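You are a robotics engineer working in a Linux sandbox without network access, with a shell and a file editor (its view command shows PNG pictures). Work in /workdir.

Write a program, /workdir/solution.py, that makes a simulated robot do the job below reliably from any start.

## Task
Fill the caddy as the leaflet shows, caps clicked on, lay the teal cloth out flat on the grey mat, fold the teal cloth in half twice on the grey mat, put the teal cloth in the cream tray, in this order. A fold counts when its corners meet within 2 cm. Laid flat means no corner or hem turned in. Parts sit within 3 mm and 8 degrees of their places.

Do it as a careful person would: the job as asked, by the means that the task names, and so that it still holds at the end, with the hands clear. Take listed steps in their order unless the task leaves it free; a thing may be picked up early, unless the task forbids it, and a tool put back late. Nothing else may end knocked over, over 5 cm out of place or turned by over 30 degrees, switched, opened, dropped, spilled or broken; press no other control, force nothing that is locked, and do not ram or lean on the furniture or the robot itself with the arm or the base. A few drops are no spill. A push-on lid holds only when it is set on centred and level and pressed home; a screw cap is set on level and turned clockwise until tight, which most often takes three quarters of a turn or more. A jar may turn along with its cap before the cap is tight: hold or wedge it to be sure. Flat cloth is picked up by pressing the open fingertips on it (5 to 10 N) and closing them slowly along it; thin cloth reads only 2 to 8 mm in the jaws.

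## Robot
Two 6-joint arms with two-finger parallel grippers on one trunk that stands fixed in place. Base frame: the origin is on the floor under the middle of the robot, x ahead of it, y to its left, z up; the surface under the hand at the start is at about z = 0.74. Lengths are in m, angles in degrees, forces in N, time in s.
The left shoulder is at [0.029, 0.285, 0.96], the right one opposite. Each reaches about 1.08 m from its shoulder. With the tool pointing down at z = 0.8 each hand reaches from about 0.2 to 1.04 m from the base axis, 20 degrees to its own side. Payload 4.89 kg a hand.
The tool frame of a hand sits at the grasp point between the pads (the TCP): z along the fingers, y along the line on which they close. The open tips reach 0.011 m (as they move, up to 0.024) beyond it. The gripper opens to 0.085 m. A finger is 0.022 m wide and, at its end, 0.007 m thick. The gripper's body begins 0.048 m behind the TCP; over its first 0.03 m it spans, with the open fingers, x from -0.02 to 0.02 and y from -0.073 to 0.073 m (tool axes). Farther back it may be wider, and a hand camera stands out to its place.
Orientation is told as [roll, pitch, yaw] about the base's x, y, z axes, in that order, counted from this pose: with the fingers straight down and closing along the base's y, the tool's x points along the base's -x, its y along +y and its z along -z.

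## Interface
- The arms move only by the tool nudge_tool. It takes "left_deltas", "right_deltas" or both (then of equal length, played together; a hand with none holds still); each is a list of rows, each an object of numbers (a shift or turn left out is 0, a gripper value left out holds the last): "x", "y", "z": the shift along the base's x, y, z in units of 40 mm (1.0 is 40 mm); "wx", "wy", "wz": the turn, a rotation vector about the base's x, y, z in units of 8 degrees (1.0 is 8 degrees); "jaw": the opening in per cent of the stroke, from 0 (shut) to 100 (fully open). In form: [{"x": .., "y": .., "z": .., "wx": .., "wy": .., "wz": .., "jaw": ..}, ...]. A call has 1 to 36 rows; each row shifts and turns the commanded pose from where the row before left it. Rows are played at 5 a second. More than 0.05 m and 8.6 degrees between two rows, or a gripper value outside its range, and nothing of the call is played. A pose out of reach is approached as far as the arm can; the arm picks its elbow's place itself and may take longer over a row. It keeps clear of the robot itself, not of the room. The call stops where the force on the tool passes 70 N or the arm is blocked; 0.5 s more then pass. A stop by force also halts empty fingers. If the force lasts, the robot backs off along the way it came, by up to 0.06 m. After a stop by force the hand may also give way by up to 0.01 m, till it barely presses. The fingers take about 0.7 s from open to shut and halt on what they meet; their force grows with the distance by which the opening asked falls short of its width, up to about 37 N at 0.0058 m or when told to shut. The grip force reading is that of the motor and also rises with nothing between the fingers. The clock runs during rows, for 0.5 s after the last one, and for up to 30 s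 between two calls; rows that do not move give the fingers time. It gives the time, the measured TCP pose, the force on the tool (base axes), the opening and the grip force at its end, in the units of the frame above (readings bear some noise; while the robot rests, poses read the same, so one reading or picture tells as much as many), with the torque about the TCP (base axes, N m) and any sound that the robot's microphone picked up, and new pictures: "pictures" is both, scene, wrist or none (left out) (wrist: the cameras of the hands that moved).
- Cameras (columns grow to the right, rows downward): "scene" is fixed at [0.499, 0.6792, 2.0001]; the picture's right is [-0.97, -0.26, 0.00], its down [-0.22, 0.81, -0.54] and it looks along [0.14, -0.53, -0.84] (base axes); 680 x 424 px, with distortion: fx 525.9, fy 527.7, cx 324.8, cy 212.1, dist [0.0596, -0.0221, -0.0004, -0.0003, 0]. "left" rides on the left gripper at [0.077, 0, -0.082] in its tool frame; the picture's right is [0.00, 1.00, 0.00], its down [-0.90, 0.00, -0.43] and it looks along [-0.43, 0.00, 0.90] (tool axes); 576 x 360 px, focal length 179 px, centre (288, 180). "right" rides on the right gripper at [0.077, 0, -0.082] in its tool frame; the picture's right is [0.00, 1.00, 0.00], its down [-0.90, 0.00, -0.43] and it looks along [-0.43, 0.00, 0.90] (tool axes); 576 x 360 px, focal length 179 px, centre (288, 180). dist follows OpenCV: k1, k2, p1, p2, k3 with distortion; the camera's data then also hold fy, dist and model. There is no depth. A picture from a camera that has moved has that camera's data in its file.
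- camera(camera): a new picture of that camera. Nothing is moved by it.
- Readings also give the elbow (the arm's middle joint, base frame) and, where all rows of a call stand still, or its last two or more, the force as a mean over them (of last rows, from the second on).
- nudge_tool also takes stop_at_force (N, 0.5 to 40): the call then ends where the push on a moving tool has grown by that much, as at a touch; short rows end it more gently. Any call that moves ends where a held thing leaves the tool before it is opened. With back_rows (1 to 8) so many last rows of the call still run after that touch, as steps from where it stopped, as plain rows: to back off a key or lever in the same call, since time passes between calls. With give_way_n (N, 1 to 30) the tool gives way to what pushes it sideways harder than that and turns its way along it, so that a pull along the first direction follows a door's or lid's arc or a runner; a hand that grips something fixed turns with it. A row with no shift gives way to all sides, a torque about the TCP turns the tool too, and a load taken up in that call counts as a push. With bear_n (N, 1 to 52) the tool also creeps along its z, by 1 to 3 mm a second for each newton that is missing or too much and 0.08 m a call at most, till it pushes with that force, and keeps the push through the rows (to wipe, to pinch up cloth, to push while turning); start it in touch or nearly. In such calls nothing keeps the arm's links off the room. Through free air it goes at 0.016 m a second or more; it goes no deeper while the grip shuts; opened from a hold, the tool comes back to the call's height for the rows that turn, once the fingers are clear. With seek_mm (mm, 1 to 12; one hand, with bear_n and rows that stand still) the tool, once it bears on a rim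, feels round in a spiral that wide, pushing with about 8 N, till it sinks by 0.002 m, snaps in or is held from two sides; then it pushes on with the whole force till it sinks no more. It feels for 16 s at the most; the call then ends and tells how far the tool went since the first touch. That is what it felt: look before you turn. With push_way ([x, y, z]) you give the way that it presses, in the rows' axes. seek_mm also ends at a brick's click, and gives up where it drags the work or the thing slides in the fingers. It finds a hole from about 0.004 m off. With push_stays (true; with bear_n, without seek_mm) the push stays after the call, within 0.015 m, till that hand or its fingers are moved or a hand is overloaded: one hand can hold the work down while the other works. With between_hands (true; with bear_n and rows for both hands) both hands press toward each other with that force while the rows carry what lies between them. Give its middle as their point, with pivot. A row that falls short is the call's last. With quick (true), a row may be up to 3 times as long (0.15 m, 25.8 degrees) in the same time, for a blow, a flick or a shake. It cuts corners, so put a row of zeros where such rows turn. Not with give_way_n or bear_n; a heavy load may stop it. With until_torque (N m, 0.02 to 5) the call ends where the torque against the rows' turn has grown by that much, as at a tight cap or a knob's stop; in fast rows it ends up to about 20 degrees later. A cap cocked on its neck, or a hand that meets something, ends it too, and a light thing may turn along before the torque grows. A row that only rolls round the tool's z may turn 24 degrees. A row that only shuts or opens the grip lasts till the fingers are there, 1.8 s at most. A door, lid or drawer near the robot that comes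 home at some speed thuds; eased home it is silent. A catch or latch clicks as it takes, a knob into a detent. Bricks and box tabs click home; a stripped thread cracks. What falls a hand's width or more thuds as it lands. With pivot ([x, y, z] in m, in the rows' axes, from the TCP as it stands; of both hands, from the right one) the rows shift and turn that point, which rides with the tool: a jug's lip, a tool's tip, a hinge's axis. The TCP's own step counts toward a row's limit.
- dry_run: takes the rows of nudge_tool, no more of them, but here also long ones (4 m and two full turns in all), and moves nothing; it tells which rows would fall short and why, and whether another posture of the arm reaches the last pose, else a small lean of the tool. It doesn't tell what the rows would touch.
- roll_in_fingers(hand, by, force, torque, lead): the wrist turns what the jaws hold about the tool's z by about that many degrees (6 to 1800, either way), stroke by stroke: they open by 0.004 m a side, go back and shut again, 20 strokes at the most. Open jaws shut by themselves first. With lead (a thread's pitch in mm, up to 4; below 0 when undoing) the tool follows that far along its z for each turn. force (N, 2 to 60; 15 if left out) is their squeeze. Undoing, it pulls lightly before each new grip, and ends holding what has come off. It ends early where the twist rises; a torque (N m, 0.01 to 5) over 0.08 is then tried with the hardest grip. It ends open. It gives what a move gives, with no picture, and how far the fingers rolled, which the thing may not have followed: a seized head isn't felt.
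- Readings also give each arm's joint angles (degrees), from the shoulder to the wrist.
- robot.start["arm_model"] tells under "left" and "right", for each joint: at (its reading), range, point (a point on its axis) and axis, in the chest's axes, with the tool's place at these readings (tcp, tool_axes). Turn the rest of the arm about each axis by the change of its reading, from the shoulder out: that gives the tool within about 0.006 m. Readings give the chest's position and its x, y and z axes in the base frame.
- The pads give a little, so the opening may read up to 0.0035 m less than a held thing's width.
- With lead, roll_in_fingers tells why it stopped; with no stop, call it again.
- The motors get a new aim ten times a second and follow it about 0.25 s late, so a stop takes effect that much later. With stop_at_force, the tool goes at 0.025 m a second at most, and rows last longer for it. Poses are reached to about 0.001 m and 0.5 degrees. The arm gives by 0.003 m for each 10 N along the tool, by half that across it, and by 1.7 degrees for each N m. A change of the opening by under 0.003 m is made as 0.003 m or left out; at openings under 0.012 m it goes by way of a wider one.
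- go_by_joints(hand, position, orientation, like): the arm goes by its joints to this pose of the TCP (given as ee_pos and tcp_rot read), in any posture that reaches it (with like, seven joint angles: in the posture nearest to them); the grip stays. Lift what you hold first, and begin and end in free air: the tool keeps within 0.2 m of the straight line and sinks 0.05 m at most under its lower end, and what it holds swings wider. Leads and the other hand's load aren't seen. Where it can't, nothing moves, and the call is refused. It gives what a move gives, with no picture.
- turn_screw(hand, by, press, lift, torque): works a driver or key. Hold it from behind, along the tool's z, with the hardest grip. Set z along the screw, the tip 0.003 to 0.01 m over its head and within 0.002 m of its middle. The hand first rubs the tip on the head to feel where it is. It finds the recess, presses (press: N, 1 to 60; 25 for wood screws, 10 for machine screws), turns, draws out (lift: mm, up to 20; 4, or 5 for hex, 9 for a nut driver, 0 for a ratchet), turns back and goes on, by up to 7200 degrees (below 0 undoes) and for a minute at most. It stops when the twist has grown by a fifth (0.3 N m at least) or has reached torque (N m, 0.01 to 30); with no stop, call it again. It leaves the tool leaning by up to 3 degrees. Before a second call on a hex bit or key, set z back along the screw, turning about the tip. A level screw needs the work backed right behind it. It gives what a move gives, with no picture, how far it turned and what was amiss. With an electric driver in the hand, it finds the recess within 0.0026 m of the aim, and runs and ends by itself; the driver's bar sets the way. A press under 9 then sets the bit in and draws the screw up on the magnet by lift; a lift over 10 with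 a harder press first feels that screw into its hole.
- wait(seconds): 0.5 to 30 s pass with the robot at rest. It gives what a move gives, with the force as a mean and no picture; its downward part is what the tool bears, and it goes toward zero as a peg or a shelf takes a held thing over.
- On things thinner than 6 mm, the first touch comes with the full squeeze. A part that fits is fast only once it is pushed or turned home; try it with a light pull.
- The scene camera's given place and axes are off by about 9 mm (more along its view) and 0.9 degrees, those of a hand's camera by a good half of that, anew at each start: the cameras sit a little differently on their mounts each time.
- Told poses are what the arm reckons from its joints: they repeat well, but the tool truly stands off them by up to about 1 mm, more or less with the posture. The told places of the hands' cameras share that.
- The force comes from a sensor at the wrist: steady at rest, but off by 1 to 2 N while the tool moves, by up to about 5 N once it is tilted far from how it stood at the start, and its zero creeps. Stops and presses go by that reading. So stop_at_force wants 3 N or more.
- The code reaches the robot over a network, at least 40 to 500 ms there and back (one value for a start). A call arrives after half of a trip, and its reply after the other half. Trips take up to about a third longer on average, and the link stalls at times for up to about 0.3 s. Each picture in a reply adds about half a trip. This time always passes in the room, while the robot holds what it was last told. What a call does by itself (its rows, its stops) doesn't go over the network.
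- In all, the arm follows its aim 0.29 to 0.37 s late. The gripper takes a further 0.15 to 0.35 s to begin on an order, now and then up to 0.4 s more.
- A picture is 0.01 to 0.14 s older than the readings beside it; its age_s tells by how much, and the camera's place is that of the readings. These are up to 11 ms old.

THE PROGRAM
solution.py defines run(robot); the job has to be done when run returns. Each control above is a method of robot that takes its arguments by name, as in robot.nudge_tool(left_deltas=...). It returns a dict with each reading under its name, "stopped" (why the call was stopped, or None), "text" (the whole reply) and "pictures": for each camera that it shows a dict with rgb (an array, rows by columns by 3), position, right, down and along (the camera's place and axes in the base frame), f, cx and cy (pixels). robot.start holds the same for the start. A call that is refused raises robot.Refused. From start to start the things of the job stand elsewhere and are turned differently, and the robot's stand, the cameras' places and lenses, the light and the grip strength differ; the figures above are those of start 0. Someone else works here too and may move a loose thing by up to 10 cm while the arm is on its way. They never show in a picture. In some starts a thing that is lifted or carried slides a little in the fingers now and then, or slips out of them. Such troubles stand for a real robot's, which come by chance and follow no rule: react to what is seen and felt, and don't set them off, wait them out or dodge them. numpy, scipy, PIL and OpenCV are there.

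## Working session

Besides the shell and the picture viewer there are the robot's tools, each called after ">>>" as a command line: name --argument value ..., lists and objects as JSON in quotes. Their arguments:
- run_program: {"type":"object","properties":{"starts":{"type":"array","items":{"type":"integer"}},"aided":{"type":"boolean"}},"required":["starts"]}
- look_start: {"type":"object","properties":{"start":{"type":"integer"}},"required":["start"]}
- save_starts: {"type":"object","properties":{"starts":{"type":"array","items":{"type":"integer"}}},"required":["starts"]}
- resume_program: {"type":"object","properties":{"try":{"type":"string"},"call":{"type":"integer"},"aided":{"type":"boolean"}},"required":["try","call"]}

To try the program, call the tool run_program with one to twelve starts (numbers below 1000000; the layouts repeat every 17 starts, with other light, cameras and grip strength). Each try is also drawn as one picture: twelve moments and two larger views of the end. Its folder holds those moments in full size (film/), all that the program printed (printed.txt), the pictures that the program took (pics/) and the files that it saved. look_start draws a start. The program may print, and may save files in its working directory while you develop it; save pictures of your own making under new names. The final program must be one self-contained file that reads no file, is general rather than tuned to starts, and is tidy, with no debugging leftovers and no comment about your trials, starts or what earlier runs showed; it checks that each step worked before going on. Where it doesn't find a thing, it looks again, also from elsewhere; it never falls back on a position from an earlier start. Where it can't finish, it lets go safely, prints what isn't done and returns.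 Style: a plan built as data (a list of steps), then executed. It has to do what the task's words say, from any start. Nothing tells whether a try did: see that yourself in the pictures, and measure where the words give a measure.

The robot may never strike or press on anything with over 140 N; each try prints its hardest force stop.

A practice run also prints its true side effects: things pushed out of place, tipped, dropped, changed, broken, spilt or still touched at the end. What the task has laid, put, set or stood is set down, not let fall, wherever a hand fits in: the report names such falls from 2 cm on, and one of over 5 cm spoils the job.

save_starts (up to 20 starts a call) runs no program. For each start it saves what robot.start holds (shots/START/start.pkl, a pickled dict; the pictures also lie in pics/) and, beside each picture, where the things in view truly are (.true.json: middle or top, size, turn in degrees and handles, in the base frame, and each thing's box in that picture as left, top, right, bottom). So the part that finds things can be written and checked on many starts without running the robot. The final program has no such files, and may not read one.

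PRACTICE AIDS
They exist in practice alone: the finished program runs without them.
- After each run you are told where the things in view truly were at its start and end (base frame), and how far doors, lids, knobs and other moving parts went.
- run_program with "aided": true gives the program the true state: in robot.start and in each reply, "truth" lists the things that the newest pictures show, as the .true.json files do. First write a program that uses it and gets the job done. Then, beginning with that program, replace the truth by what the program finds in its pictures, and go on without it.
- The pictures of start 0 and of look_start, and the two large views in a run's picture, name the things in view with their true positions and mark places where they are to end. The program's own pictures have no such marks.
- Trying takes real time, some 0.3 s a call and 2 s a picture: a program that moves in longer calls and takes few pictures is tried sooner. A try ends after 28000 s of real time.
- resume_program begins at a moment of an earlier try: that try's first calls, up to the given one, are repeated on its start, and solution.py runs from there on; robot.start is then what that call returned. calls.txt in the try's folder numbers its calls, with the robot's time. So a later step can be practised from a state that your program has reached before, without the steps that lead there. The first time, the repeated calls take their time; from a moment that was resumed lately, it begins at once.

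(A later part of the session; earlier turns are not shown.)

View /workdir/v/a.png

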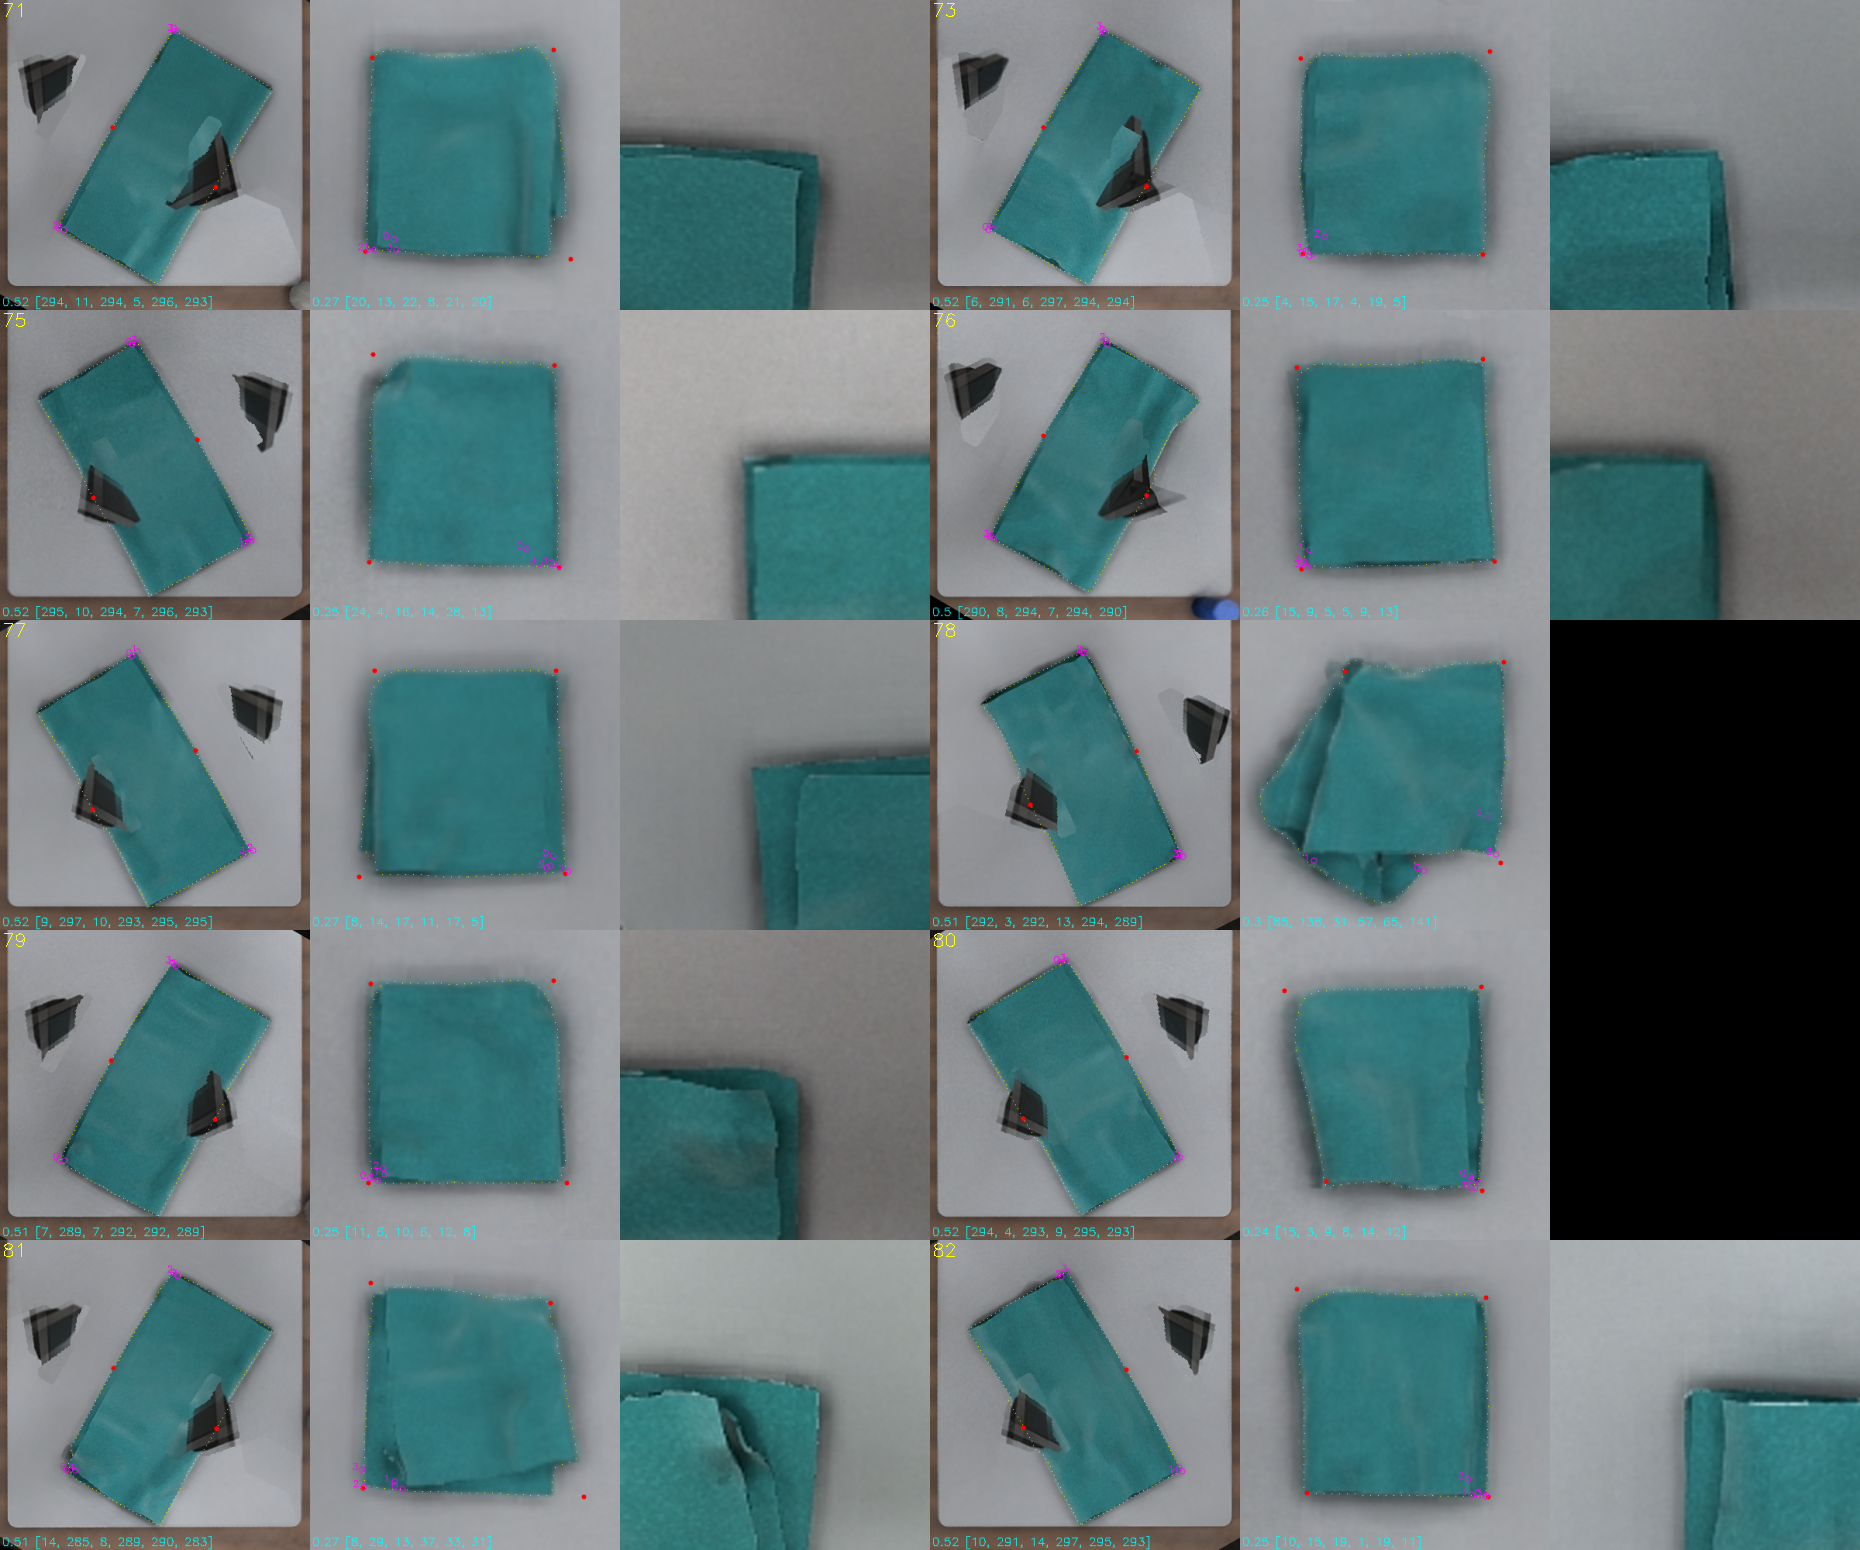

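```bash
cd /workdir && wc -l dev/*.py && cat dev/j_fold.py
```

```text
   115 dev/a_geom.py
   242 dev/b_view.py
   120 dev/c_rig.py
   223 dev/d_parts.py
    66 dev/devlog.py
    18 dev/e1.py
    23 dev/e2.py
    83 dev/e_room.py
   382 dev/f_caddy.py
   127 dev/g_cloth.py
   156 dev/h_handle.py
   306 dev/i_spread.py
   174 dev/j_fold.py
    80 dev/k_tray.py
    56 dev/lib0.py
    20 dev/x_all.py
    56 dev/x_c1.py
    24 dev/x_c2.py
    28 dev/x_c3.py
    36 dev/x_c4.py
    22 dev/x_c5.py
    15 dev/x_c6.py
    10 dev/x_c7.py
     9 dev/x_caddy.py
    18 dev/x_cal.py
    28 dev/x_d1.py
    27 dev/x_f1.py
    16 dev/x_f2.py
    13 dev/x_f3.py
     5 dev/x_f4.py
     5 dev/x_f5.py
     4 dev/x_f6.py
    58 dev/x_g1.py
    14 dev/x_g2.py
    31 dev/x_i1.py
    29 dev/x_i2.py
    11 dev/x_p1.py
    20 dev/x_s1.py
     9 dev/x_s2.py
    79 dev/x_util.py
  2758 total
# ---------------------------------------------------------------- folding the cloth

SPLAY = 30
TURN = 60
STRIP_AHEAD = -0.018
BARED = 0.007
SPRING_BACK = np.array([0.0025, 0.001])
INSIDE_HEM, INSIDE_FOLD = 0.002, 0.004


def facing(angle, splay=0.0, tilt=0.0):
    """Tool axes for two hands that hold a fold between them: cameras outward, fingers closing across the fold."""
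    return {hand: turn(at(heading(angle + 90), 0) * -tilt) @ down(angle - 90 * SIDE[hand],
                                                                  -SIDE[hand] * splay * heading(angle + 90))
            for hand in HANDS}


def fold_along(place, spots, gap, splay, angle, end, trailing):
    """Lifts the cloth by the line between two spots, so that it hangs doubled, and lays it down facing this way
    with that line at the given end. It comes to lie ahead of that line if trailing is 1, behind it if it is -1."""
    middle, width = sum(spots.values()) / 2, dist(*spots.values())
    first, way = bearing(spots["left"] - spots["right"]) - 90, trailing * heading(angle)
    place.fly(LOW_TRAVEL_Z, **abreast(place, middle, first, 0.26, 0.11, facing(first, splay)))
    pinch_both(place, {hand: (spots[hand], axes) for hand, axes in facing(first, splay).items()}, gap)
    if splay: wide(place, 'f2')  #DEV
    start = end + 0.19 * way
    carry(place, abreast(place, middle, first, width, 0.165, facing(first, splay)),
          *(abreast(place, middle + share * (start - middle), first + share * (angle - first), width, 0.16,
                    facing(first + share * (angle - first), splay)) for share in (0.5, 1.0)), step=0.02, still=1)
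    if splay: wide(place, 'f2'); errors(angle); note('HANG', np.round(1000 * (truth()[:, :2] - tips_of(place.rig, opener(place))[:2]) @ frame(angle)).astype(int).tolist())  #DEV
    low = 0.008 + splay / 6000
    way_down = ((0.19, 0.14, 0), (0.125, 0.105, 0), (0.035, 0.03, 20 - splay / 2), (0.02, low, 30 - splay / 2),
                (0.0, low, 30 - splay / 2))
    stations = [abreast(place, end + away * way, angle, width, height, facing(angle, splay, trailing * tilt))
                for away, height, tilt in way_down]
    sweep(place, stations[:3], step=0.015)
    sweep(place, stations[3:], step=0.008, still=1)
    release(place, *HANDS, gap=0.026)


def bared_widths(views, outline, first, last, out):
    """How wide the lower layer shows along the edge that lies this way from a line inside the outline.

    The upper layer's hem is traced as a smooth line by the shade that it casts here and there."""
    steps = np.arange(0.0, 0.025, 0.0005)
    edges = np.array([outline.edge(xy, out) for xy in np.linspace(first, last, int(dist(first, last) / 0.002))])
    edges = ndimage.gaussian_filter1d(edges, 1.5, axis=0, mode="nearest")
    contrast, weights = 0.0, 1e-9
    for view in views:
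        inner, outer = (view.project(lifted(edges[:, None] - (steps[:, None] + s) * out, CLOTH_Z)) for s in (0.001, -0.001))
        weight = view.sees(inner) / np.linalg.norm(lifted(edges, CLOTH_Z) - view.origin, axis=1)[:, None] ** 4
        contrast = contrast + weight * np.log((view.sample(inner)[..., 1] + 1) / (view.sample(outer)[..., 1] + 1))
        weights = weights + weight
    contrast = ndimage.uniform_filter1d(contrast / weights, 3, axis=0)
    score = np.clip(contrast - np.where(steps < 0.0035, 0.06, 0.035), 0, 0.2) - 0.3 * steps + 0.008 * (steps == 0)
    bend = 0.03 * ((steps[:, None] - steps) / 0.0005) ** 2
    totals = [score[0]]
    for row in score[1:]:
        totals.append(row + (totals[-1] - bend).max(1))
    line = [np.argmax(totals[-1])]
    for total in totals[-2::-1]:
        line.append(np.argmax(total - bend[line[-1]]))
    return steps[line[::-1]]


def look_down_on(place, xy, angle):
    """Views of both hands from close by, in which a line through this point, across the way they face, is not hidden."""
    poses = abreast(place, xy, angle, 0.23, 0.085, facing(angle))
    place.fly(0.84, 2, **{hand: pose._replace(gap=STROKE) for hand, pose in poses.items()})
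    views = [place.rig.look(hand) for hand in HANDS]
    outline = see_cloth(views, around(xy))
    if outline is None or outline.depth(xy)[0] < 0:
        raise Lost("the cloth isn't where it was laid")
    return views, outline


def middle_of_edge(outline, quad, way):
    return quad.centre + way * np.mean([(outline.edge(quad.point(0, v), way) - quad.centre) @ way
                                        for v in np.linspace(-0.15, 0.15, 7)])


class Strip:
    """The cloth folded once, its open edge ahead, and how far its lower layer shows there and at the two ends."""

    def __init__(self, place, centre, angle):
        views, outline = look_down_on(place, centre + 0.05 * heading(angle), angle)
        self.quad = quad = Quad(outline, angle)
        if not -0.005 < quad.length - CLOTH_SIDE / 2 < 0.02 or abs(quad.width - CLOTH_SIDE) > 0.03:
            raise Lost("the first fold is askew")
        out, left = heading(quad.yaw), heading(quad.yaw + 90)

        stretches = np.array_split(bared_widths(views, outline, quad.point(0.3, 0.9), quad.point(0.3, -0.9), out), 5)
        self.bared, self.bared_middle = dict(left=stretches[0].mean(), right=stretches[-1].mean()), stretches[2].mean()
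        self.ends = {hand: bared_widths(views, outline, quad.point(0.8, 0.6 * SIDE[hand]), quad.point(0.0, 0.6 * SIDE[hand]),
                                        SIDE[hand] * left)[:8].mean() for hand in HANDS}
        self.hem = middle_of_edge(outline, quad, out)
        self.fold = middle_of_edge(outline, quad, -out)  #DEV
        note('strip', quad.sides, round(quad.yaw, 1), 'bared', np.array([self.bared['left'], self.bared_middle, self.bared['right']]) * 1000, 'ends', np.array([*self.ends.values()]) * 1000)  #DEV
        show('bare', outline, [self.hem, self.fold], place.spot(-.02, 0), 0.2); errors(quad.yaw)  #DEV

    def slides(self):
        """How each hand is to slide the upper layer, ahead and left, for an even seam to show."""
        middle = (self.bared_middle if self.bared_middle > 0.0015 else -0.001) - BARED
        askew = np.clip(0.45 * (self.bared["left"] - self.bared["right"]), -0.01, 0.01)
        left = (self.ends["left"] - self.ends["right"]) / (1 + (min(self.ends.values()) > 0.002))
        return {hand: np.array([middle + SIDE[hand] * askew, left]) for hand in HANDS}


def slide_layer(place, angle, spots, slides):
    """Presses on the upper layer and slides it, ahead and left, by a little more than it springs back."""
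    rig = place.rig
    press_on(place, {hand: (xy, facing(angle)[hand]) for hand, xy in spots.items()}, 0.06, 7)
    rig.move(0.003, 2, dict(bear_n=7, push_way=DOWNWARD),
             **{hand: Pose(rig.position(hand) + at(frame(angle) @ (slide + np.clip(slide, -SPRING_BACK, SPRING_BACK)), 0))
                for hand, slide in slides.items()})
    rise(place, spots, 0.03)


def fold_turn(place):
    """How the first fold is turned, so that the hand that is nearer to the mat has the farther way."""
    return place.mat.yaw + (TURN if place.mat.centre[1] < 0.03 else -TURN)


def opener(place):
    """The hand on whose side the open edge lies after the first fold."""
    return "left" if fold_turn(place) > place.mat.yaw else "right"


def fold_once(place):
    flat = Quad(overview(place), place.mat.yaw)
    spots = {hand: flat.point(0.03, SIDE[hand] * (1 - 0.04 / flat.width)) for hand in HANDS}
    angle = fold_turn(place)
    fold_along(place, spots, 0.04, 0, angle, place.spot(STRIP_AHEAD, 0.0) - 0.075 * heading(angle), 1)


def line_up_layers(place):
    """Slides the upper layer square on the lower one. A seam of that stays bare, since a pinch takes only the layers
    that the finger tips lie on."""
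    strip = Strip(place, place.spot(STRIP_AHEAD, 0.0), fold_turn(place))
    for count in range(6):
        slides, quad = strip.slides(), strip.quad
        if -0.001 < strip.bared_middle - BARED < 0.002 and (count > 2 or np.abs([*slides.values()]).max() < 0.003):
            return strip
        note('slides', slides)  #DEV
        spots = {hand: quad.point(0.2, 0) + SIDE[hand] * 0.1 * heading(quad.yaw + 90) for hand in HANDS}
        slide_layer(place, quad.yaw, spots, slides)
        strip = Strip(place, quad.centre, quad.yaw)
    raise Lost("the layers don't slide on each other")


def fold_again(place):
    strip = line_up_layers(place)
    quad, half_finger = strip.quad, 0.011 * np.cos(np.radians(SPLAY))
    out = heading(quad.yaw)
    fold = middle_of_edge(look_down_on(place, quad.centre - 0.05 * out, quad.yaw)[1], quad, -out)
    note('foldedge', round(1000 * (fold - strip.fold) @ out, 1), round(1000 * dist(fold, strip.hem), 1))  #DEV
    spots = {opener(place): strip.hem - (INSIDE_HEM + half_finger) * out,
             OTHER[opener(place)]: fold + (INSIDE_FOLD + half_finger) * out}
    ahead = np.clip(0.87 - place.mat.centre[0], 0.0, 0.04)
    fold_along(place, {hand: spots[hand] for hand in HANDS}, 0.046, SPLAY, place.mat.yaw, place.spot(ahead, 0.0), -1)
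    folded_twice(place)


def folded_twice(place):
    """The outline and the edges of the cloth, if it lies there as a square of half its side."""
    outline = overview(place)
    quad = Quad(outline, place.mat.yaw)
    note('quad', quad.sides, round(quad.ragged, 4), quad.lacks, round(quad.skew, 1), round(quad.yaw), quad.centre - place.mat.centre)  #DEV
    show('fold2', outline, quad.corners, None, 0.12); errors(place.mat.yaw)  #DEV
    if np.abs(quad.sides - CLOTH_SIDE / 2).max() > 0.025:
        raise Lost("the second fold is askew")
    return outline, quad
```

```bash
cd /workdir && cat dev/h_handle.py dev/k_tray.py
```

```text
# ---------------------------------------------------------------- handling the cloth

PINCH_FORCE = 8
EMPTY_GAP = 0.0007
LOW_TRAVEL_Z = 0.86


class Lost(Exception):
    """The cloth isn't in the fingers, or doesn't lie as it should."""


def closing_along(way, about=0.0):
    """The yaw nearest to the given one at which the fingers close along this direction."""
    return about + wrap(bearing(way) - 90 - about, 180)


def tips_over(place, hand, xy, height, axes, gap=0.0):
    """The pose with the lowest edge of the finger tips so high over this point of the mat."""
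    def tcp(tool):
        return at(xy, MAT_Z + height) - tip_reach(gap) * tool[:, 2] + 0.011 * abs(tool[2, 0]) * UP

    leant = axes
    for _ in range(2):
        leant = place.rig.leaning(hand, [tcp(leant), tcp(leant) + 0.03 * UP], axes, level=height < 0.05)
    return Pose(tcp(leant), leant)


def tips_of(rig, hand):
    """Where the finger tips are; their height counts from the mat."""
    return rig.position(hand) + tip_reach(rig.gap(hand)) * rig.axes(hand)[:, 2] - MAT_Z * UP


def clear_of_caddy(place, xy, yaw):
    """Whether a hand that is turned so can pinch there without touching what stands in the caddy."""
    return all(clearance(xy, yaw, behind, size, spot, radius) > 0.006 for underside, behind, size in hand_boxes(0.0, 0.03, 0)
               for spot, radius, top in obstacles(place, None) if top > underside)


def rise(place, hands, height, step=0.02, still=0):
    rig = place.rig
    rig.shift(step, still, **{hand: Pose(rig.position(hand) + height * UP) for hand in hands})


def press_on(place, grips, gap, force, clear=0.006, **options):
    """Sets the open finger tips of one or both hands on the cloth. A grip is a point and the tool's axes."""
    rig = place.rig
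    low = {hand: tips_over(place, hand, xy, clear, axes, gap) for hand, (xy, axes) in grips.items()}
    place.fly(LOW_TRAVEL_Z, **{hand: Pose(pose.position + 0.03 * UP, pose.axes, gap) for hand, pose in low.items()})
    if any(dist(rig.position(hand), pose.position) > 0.04 for hand, pose in low.items()):
        raise Lost("the hand doesn't get to the cloth")
    rig.shift(0.015, 1, **low)
    rig.play({hand: [{}] * 5 for hand in grips}, bear_n=force, push_way=DOWNWARD, **options)


def lift_grip(place, hands):
    """Shuts the fingers and lifts them off the mat. Gives the hands that hold cloth."""
    rig = place.rig
    rig.set_gap(**{hand: 0.0 for hand in hands})
    rig.shift(0.008, 2, **{hand: Pose(rig.position(hand) + 0.016 * UP, gap=0.0) for hand in hands})
    note('gaps', {h: (rig.gap(h), rig.reply[h + '_grasp_force']) for h in hands})  #DEV
    return [hand for hand in hands if rig.gap(hand) > EMPTY_GAP]


def pinch(place, grips, gap, clear=0.006, force=PINCH_FORCE):
    """Gathers the cloth under the finger tips and lifts it a little. Gives the hands that hold it."""
    rig = place.rig
    press_on(place, grips, gap, force, clear)
    for _ in range(4):
        now = max(0.013, *map(rig.gap, grips))
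        rows = [{"jaw": float(100 * g / STROKE)} for g in np.linspace(now, 0.013, 2 + int(max(now - 0.02, 0) / 0.006))[1:]]
        if rig.play({hand: rows for hand in grips}, bear_n=force, push_way=DOWNWARD):
            break
    return lift_grip(place, grips)


def scoop(place, hand, edge, out, axes, travel):
    """Takes all layers at a point of the cloth's edge: the outer finger slides in along the mat and pushes them up
    against the inner one. Hand and jaws take short turns, so that this one doesn't shift the top layer."""
    rig, gap = place.rig, travel + 0.004
    closing = axes[:, 1] * np.sign(axes[:2, 1] @ out)

    def tcp(opening, height):
        pad = at(edge + (opening - travel) * out, MAT_Z + height + 0.007 * abs(axes[2, 1]) + 0.011 * abs(axes[2, 0]))
        return pad - closing * opening / 2 - tip_reach(opening) * axes[:, 2]

    place.fly(LOW_TRAVEL_Z, **{hand: Pose(tcp(gap, 0.035), axes, gap)})
    rig.shift(0.015, 2, **{hand: Pose(tcp(gap, 0.006), axes)})
    if dist(rig.position(hand), tcp(gap, 0.006)) > 0.006:
        raise Lost("the hand doesn't get to the cloth")
    rig.play({hand: [{}] * 5}, bear_n=PINCH_FORCE, push_way=DOWNWARD)
    height, path = rig.position(hand)[2] - tcp(gap, 0.0)[2], []
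    for opening in np.arange(gap - 0.004, 0.0155, -0.004):
        path += [Pose(tcp(opening + 0.002, height)), Pose(None, None, opening)]
    rig.go(hand, *path, Pose(tcp(0.012, height)), bear_n=PINCH_FORCE, push_way=DOWNWARD)
    return bool(lift_grip(place, [hand]))


def carry(place, *stations, step=ROW_SHIFT, still=0):
    """Takes hands that hold the cloth through stations, each a pose per hand, and makes sure that they still do."""
    rig = place.rig
    for poses in stations:
        rig.shift(step, still, **poses)
        if any(rig.gap(hand) < EMPTY_GAP for hand in poses):
            raise Lost("the cloth slipped from the fingers")
        if any(dist(rig.position(hand), pose.position) > 0.02 for hand, pose in poses.items()):
            raise Lost("the hand is held up")


def sweep(place, stations, step=ROW_SHIFT, still=0):
    """Like carry, but without a halt at the stations."""
    rig = place.rig
    if not rig.move(step, still, **{hand: [poses[hand] for poses in stations] for hand in stations[0]}):
        carry(place, stations[-1], step=step, still=still)
    if any(rig.gap(hand) < EMPTY_GAP for hand in stations[0]):
        raise Lost("the cloth slipped from the fingers")


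def release(place, *hands, gap=0.035):
    rig = place.rig
    rig.set_gap(**{hand: gap for hand in hands})
    rig.shift(0.02, **{hand: Pose(rig.position(hand) - 0.05 * rig.axes(hand)[:, 2]) for hand in hands})


def abreast(place, middle, angle, width, height, axes):
    """Both hands side by side, facing this way, with their finger tips so far apart."""
    return {hand: tips_over(place, hand, middle + SIDE[hand] * width / 2 * heading(angle + 90), height, axes[hand])
            for hand in HANDS}


def aside(place, hand):
    return place.hover(hand, place.spot(-0.12, 0.33 * SIDE[hand]), 0.95)


def look_at_cloth(place, hand, xy, z=0.93):
    outline = see_cloth([place.look_from(hand, place.hover(hand, xy + [0.04, 0.0], z), z)], around(xy))
    if outline is None:
        raise Lost("the cloth isn't where it was laid")
    return outline


def overview(place):
    """The cloth's outline, seen by both hands from over the mat, or else from over the rest of the table."""
    rig, views = place.rig, []
    for ahead, out, z in ((-0.06, 0.11, 1.0), (0.04, 0.3, 1.05), (-0.12, 0.42, 1.05)):
        place.fly(still=2, **{hand: place.hover(hand, place.spot(ahead, out * SIDE[hand]), z) for hand in HANDS})
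        views += [rig.look(hand) for hand in HANDS]
        outline = see_cloth(views, place.grid(0.003))
        if outline:
            return see_cloth(views, around(outline.centre))
    raise Failed("the teal cloth is not to be seen on the table")


def on_mat(place, points, margin=0.0):
    return bool(np.all(np.abs((points - place.mat.centre) @ frame(place.mat.yaw)) < MAT_SIDE / 2 + margin))


# ---------------------------------------------------------------- putting the cloth in the tray

TRAY_SIDE, TRAY_RIM_Z = 0.21, TABLE_Z + 0.022
TOW_LENGTH = 0.09
BEARER = "left"


def see_tray(views, grid):
    image = overhead(views, grid, "cream", (TABLE_Z + TRAY_RIM_Z) / 2)
    centre, yaw, contrast = square_search(grid, image, TRAY_SIDE, 0.015)
    see_tray.contrast = contrast  #DEV
    return Square(centre, yaw) if contrast > 0.4 else None


def find_tray(place):
    views = []
    for ahead, left, z in ((0.06, 0.3, 0.98), (0.02, 0.45, 1.0), (-0.1, 0.36, 1.05), (0.0, 0.1, 1.05)):
        views.append(place.look_from(BEARER, place.hover(BEARER, place.spot(ahead, left), z)))
        tray = see_tray(views, place.grid(0.003))
        if tray and len(views) > 1:
            note('tray', tray, see_tray.contrast, SPY.truth.get('cream tray'))  #DEV
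            return tray
    raise Failed("the cream tray is not to be seen")


def towing(start, first, end, last):
    """Points along a smooth way that sets out and ends facing so, and how a cloth that is drawn along it by its edge
    faces at each."""
    t = np.linspace(0, 1, 200)[:, None]
    line = ((1 - t) ** 3 * start + 3 * (1 - t) ** 2 * t * (start + 0.1 * heading(first))
            + 3 * (1 - t) * t ** 2 * (end - 0.33 * heading(last)) + t ** 3 * end)
    tail, angles = start - TOW_LENGTH * heading(first), [first]
    for xy in line:
        angles.append(angles[-1] + wrap(bearing(xy - tail) - angles[-1]))
        tail = xy - TOW_LENGTH * heading(angles[-1])
    return list(zip(line, angles[1:]))[4::5]


def put_in_tray(place):
    """Takes the folded cloth by its last fold and draws it over the tray's rim, so that it never hangs open."""
    rig, tray = place.rig, find_tray(place)

    def inside(left):
        return tray.centre + frame(tray.yaw) @ [-0.005, left]

    axes = rig.leaning(BEARER, [at(inside(left) - [0.012, 0], MAT_Z + 0.08) for left in (-0.2, 0.05)], down(tray.yaw), True)

    def tool(angle):
        return turn(at(heading(angle + 90), 0) * 2) @ turn((angle - 90 - tray.yaw) * UP) @ axes

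    for more in (0.0, 0.004, 0.008):
        outline, quad = folded_twice(place)
        out = heading(quad.yaw)
        place.fly(**{OTHER[BEARER]: aside(place, OTHER[BEARER])})
        if scoop(place, BEARER, outline.edge(quad.centre, out), out, tool(quad.yaw), 0.036 + more):
            break
    else:
        raise Lost("the folded cloth can't be taken")
    handpics(place, 'pin'); errors(quad.yaw)  #DEV
    stations = []
    for xy, angle in towing(tips_of(rig, BEARER)[:2], quad.yaw, inside(0.055), tray.yaw + 90):
        left = (xy - tray.centre) @ heading(tray.yaw + 90)
        height = np.interp(left, [-0.2, -0.14, -0.06, 0.05], [0.035, 0.06, 0.05, 0.014])
        stations.append({BEARER: tips_over(place, BEARER, xy, height, tool(angle))})
    for first in range(0, len(stations), 10):
        sweep(place, stations[first:first + 10], still=1)
        rig.look('scene'); errors(bearing(rig.position(BEARER)[:2] - truth()[:, :2].mean(0))); note('TOW')  #DEV
    release(place, BEARER, gap=0.04)
    place.tray, place.tool = tray, tool(tray.yaw + 90)  #DEV

    outline = look_at_cloth(place, BEARER, tray.centre - [0.06, 0], 0.97)
    quad = Quad(outline, tray.yaw)
    note('intray', quad.sides, round(quad.ragged, 4), np.abs((outline.points - tray.centre) @ frame(tray.yaw)).max(0))  #DEV
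    show('tray', outline); errors(tray.yaw + 90); scenepic(place, 'end', xy=tray.centre)  #DEV
    if np.abs((outline.points - tray.centre) @ frame(tray.yaw)).max() > TRAY_SIDE / 2 + 0.01:
        raise Lost("the cloth doesn't lie within the tray")
    if np.abs(quad.sides - CLOTH_SIDE / 2).max() > 0.03:
        raise Lost("the cloth has come unfolded")
```

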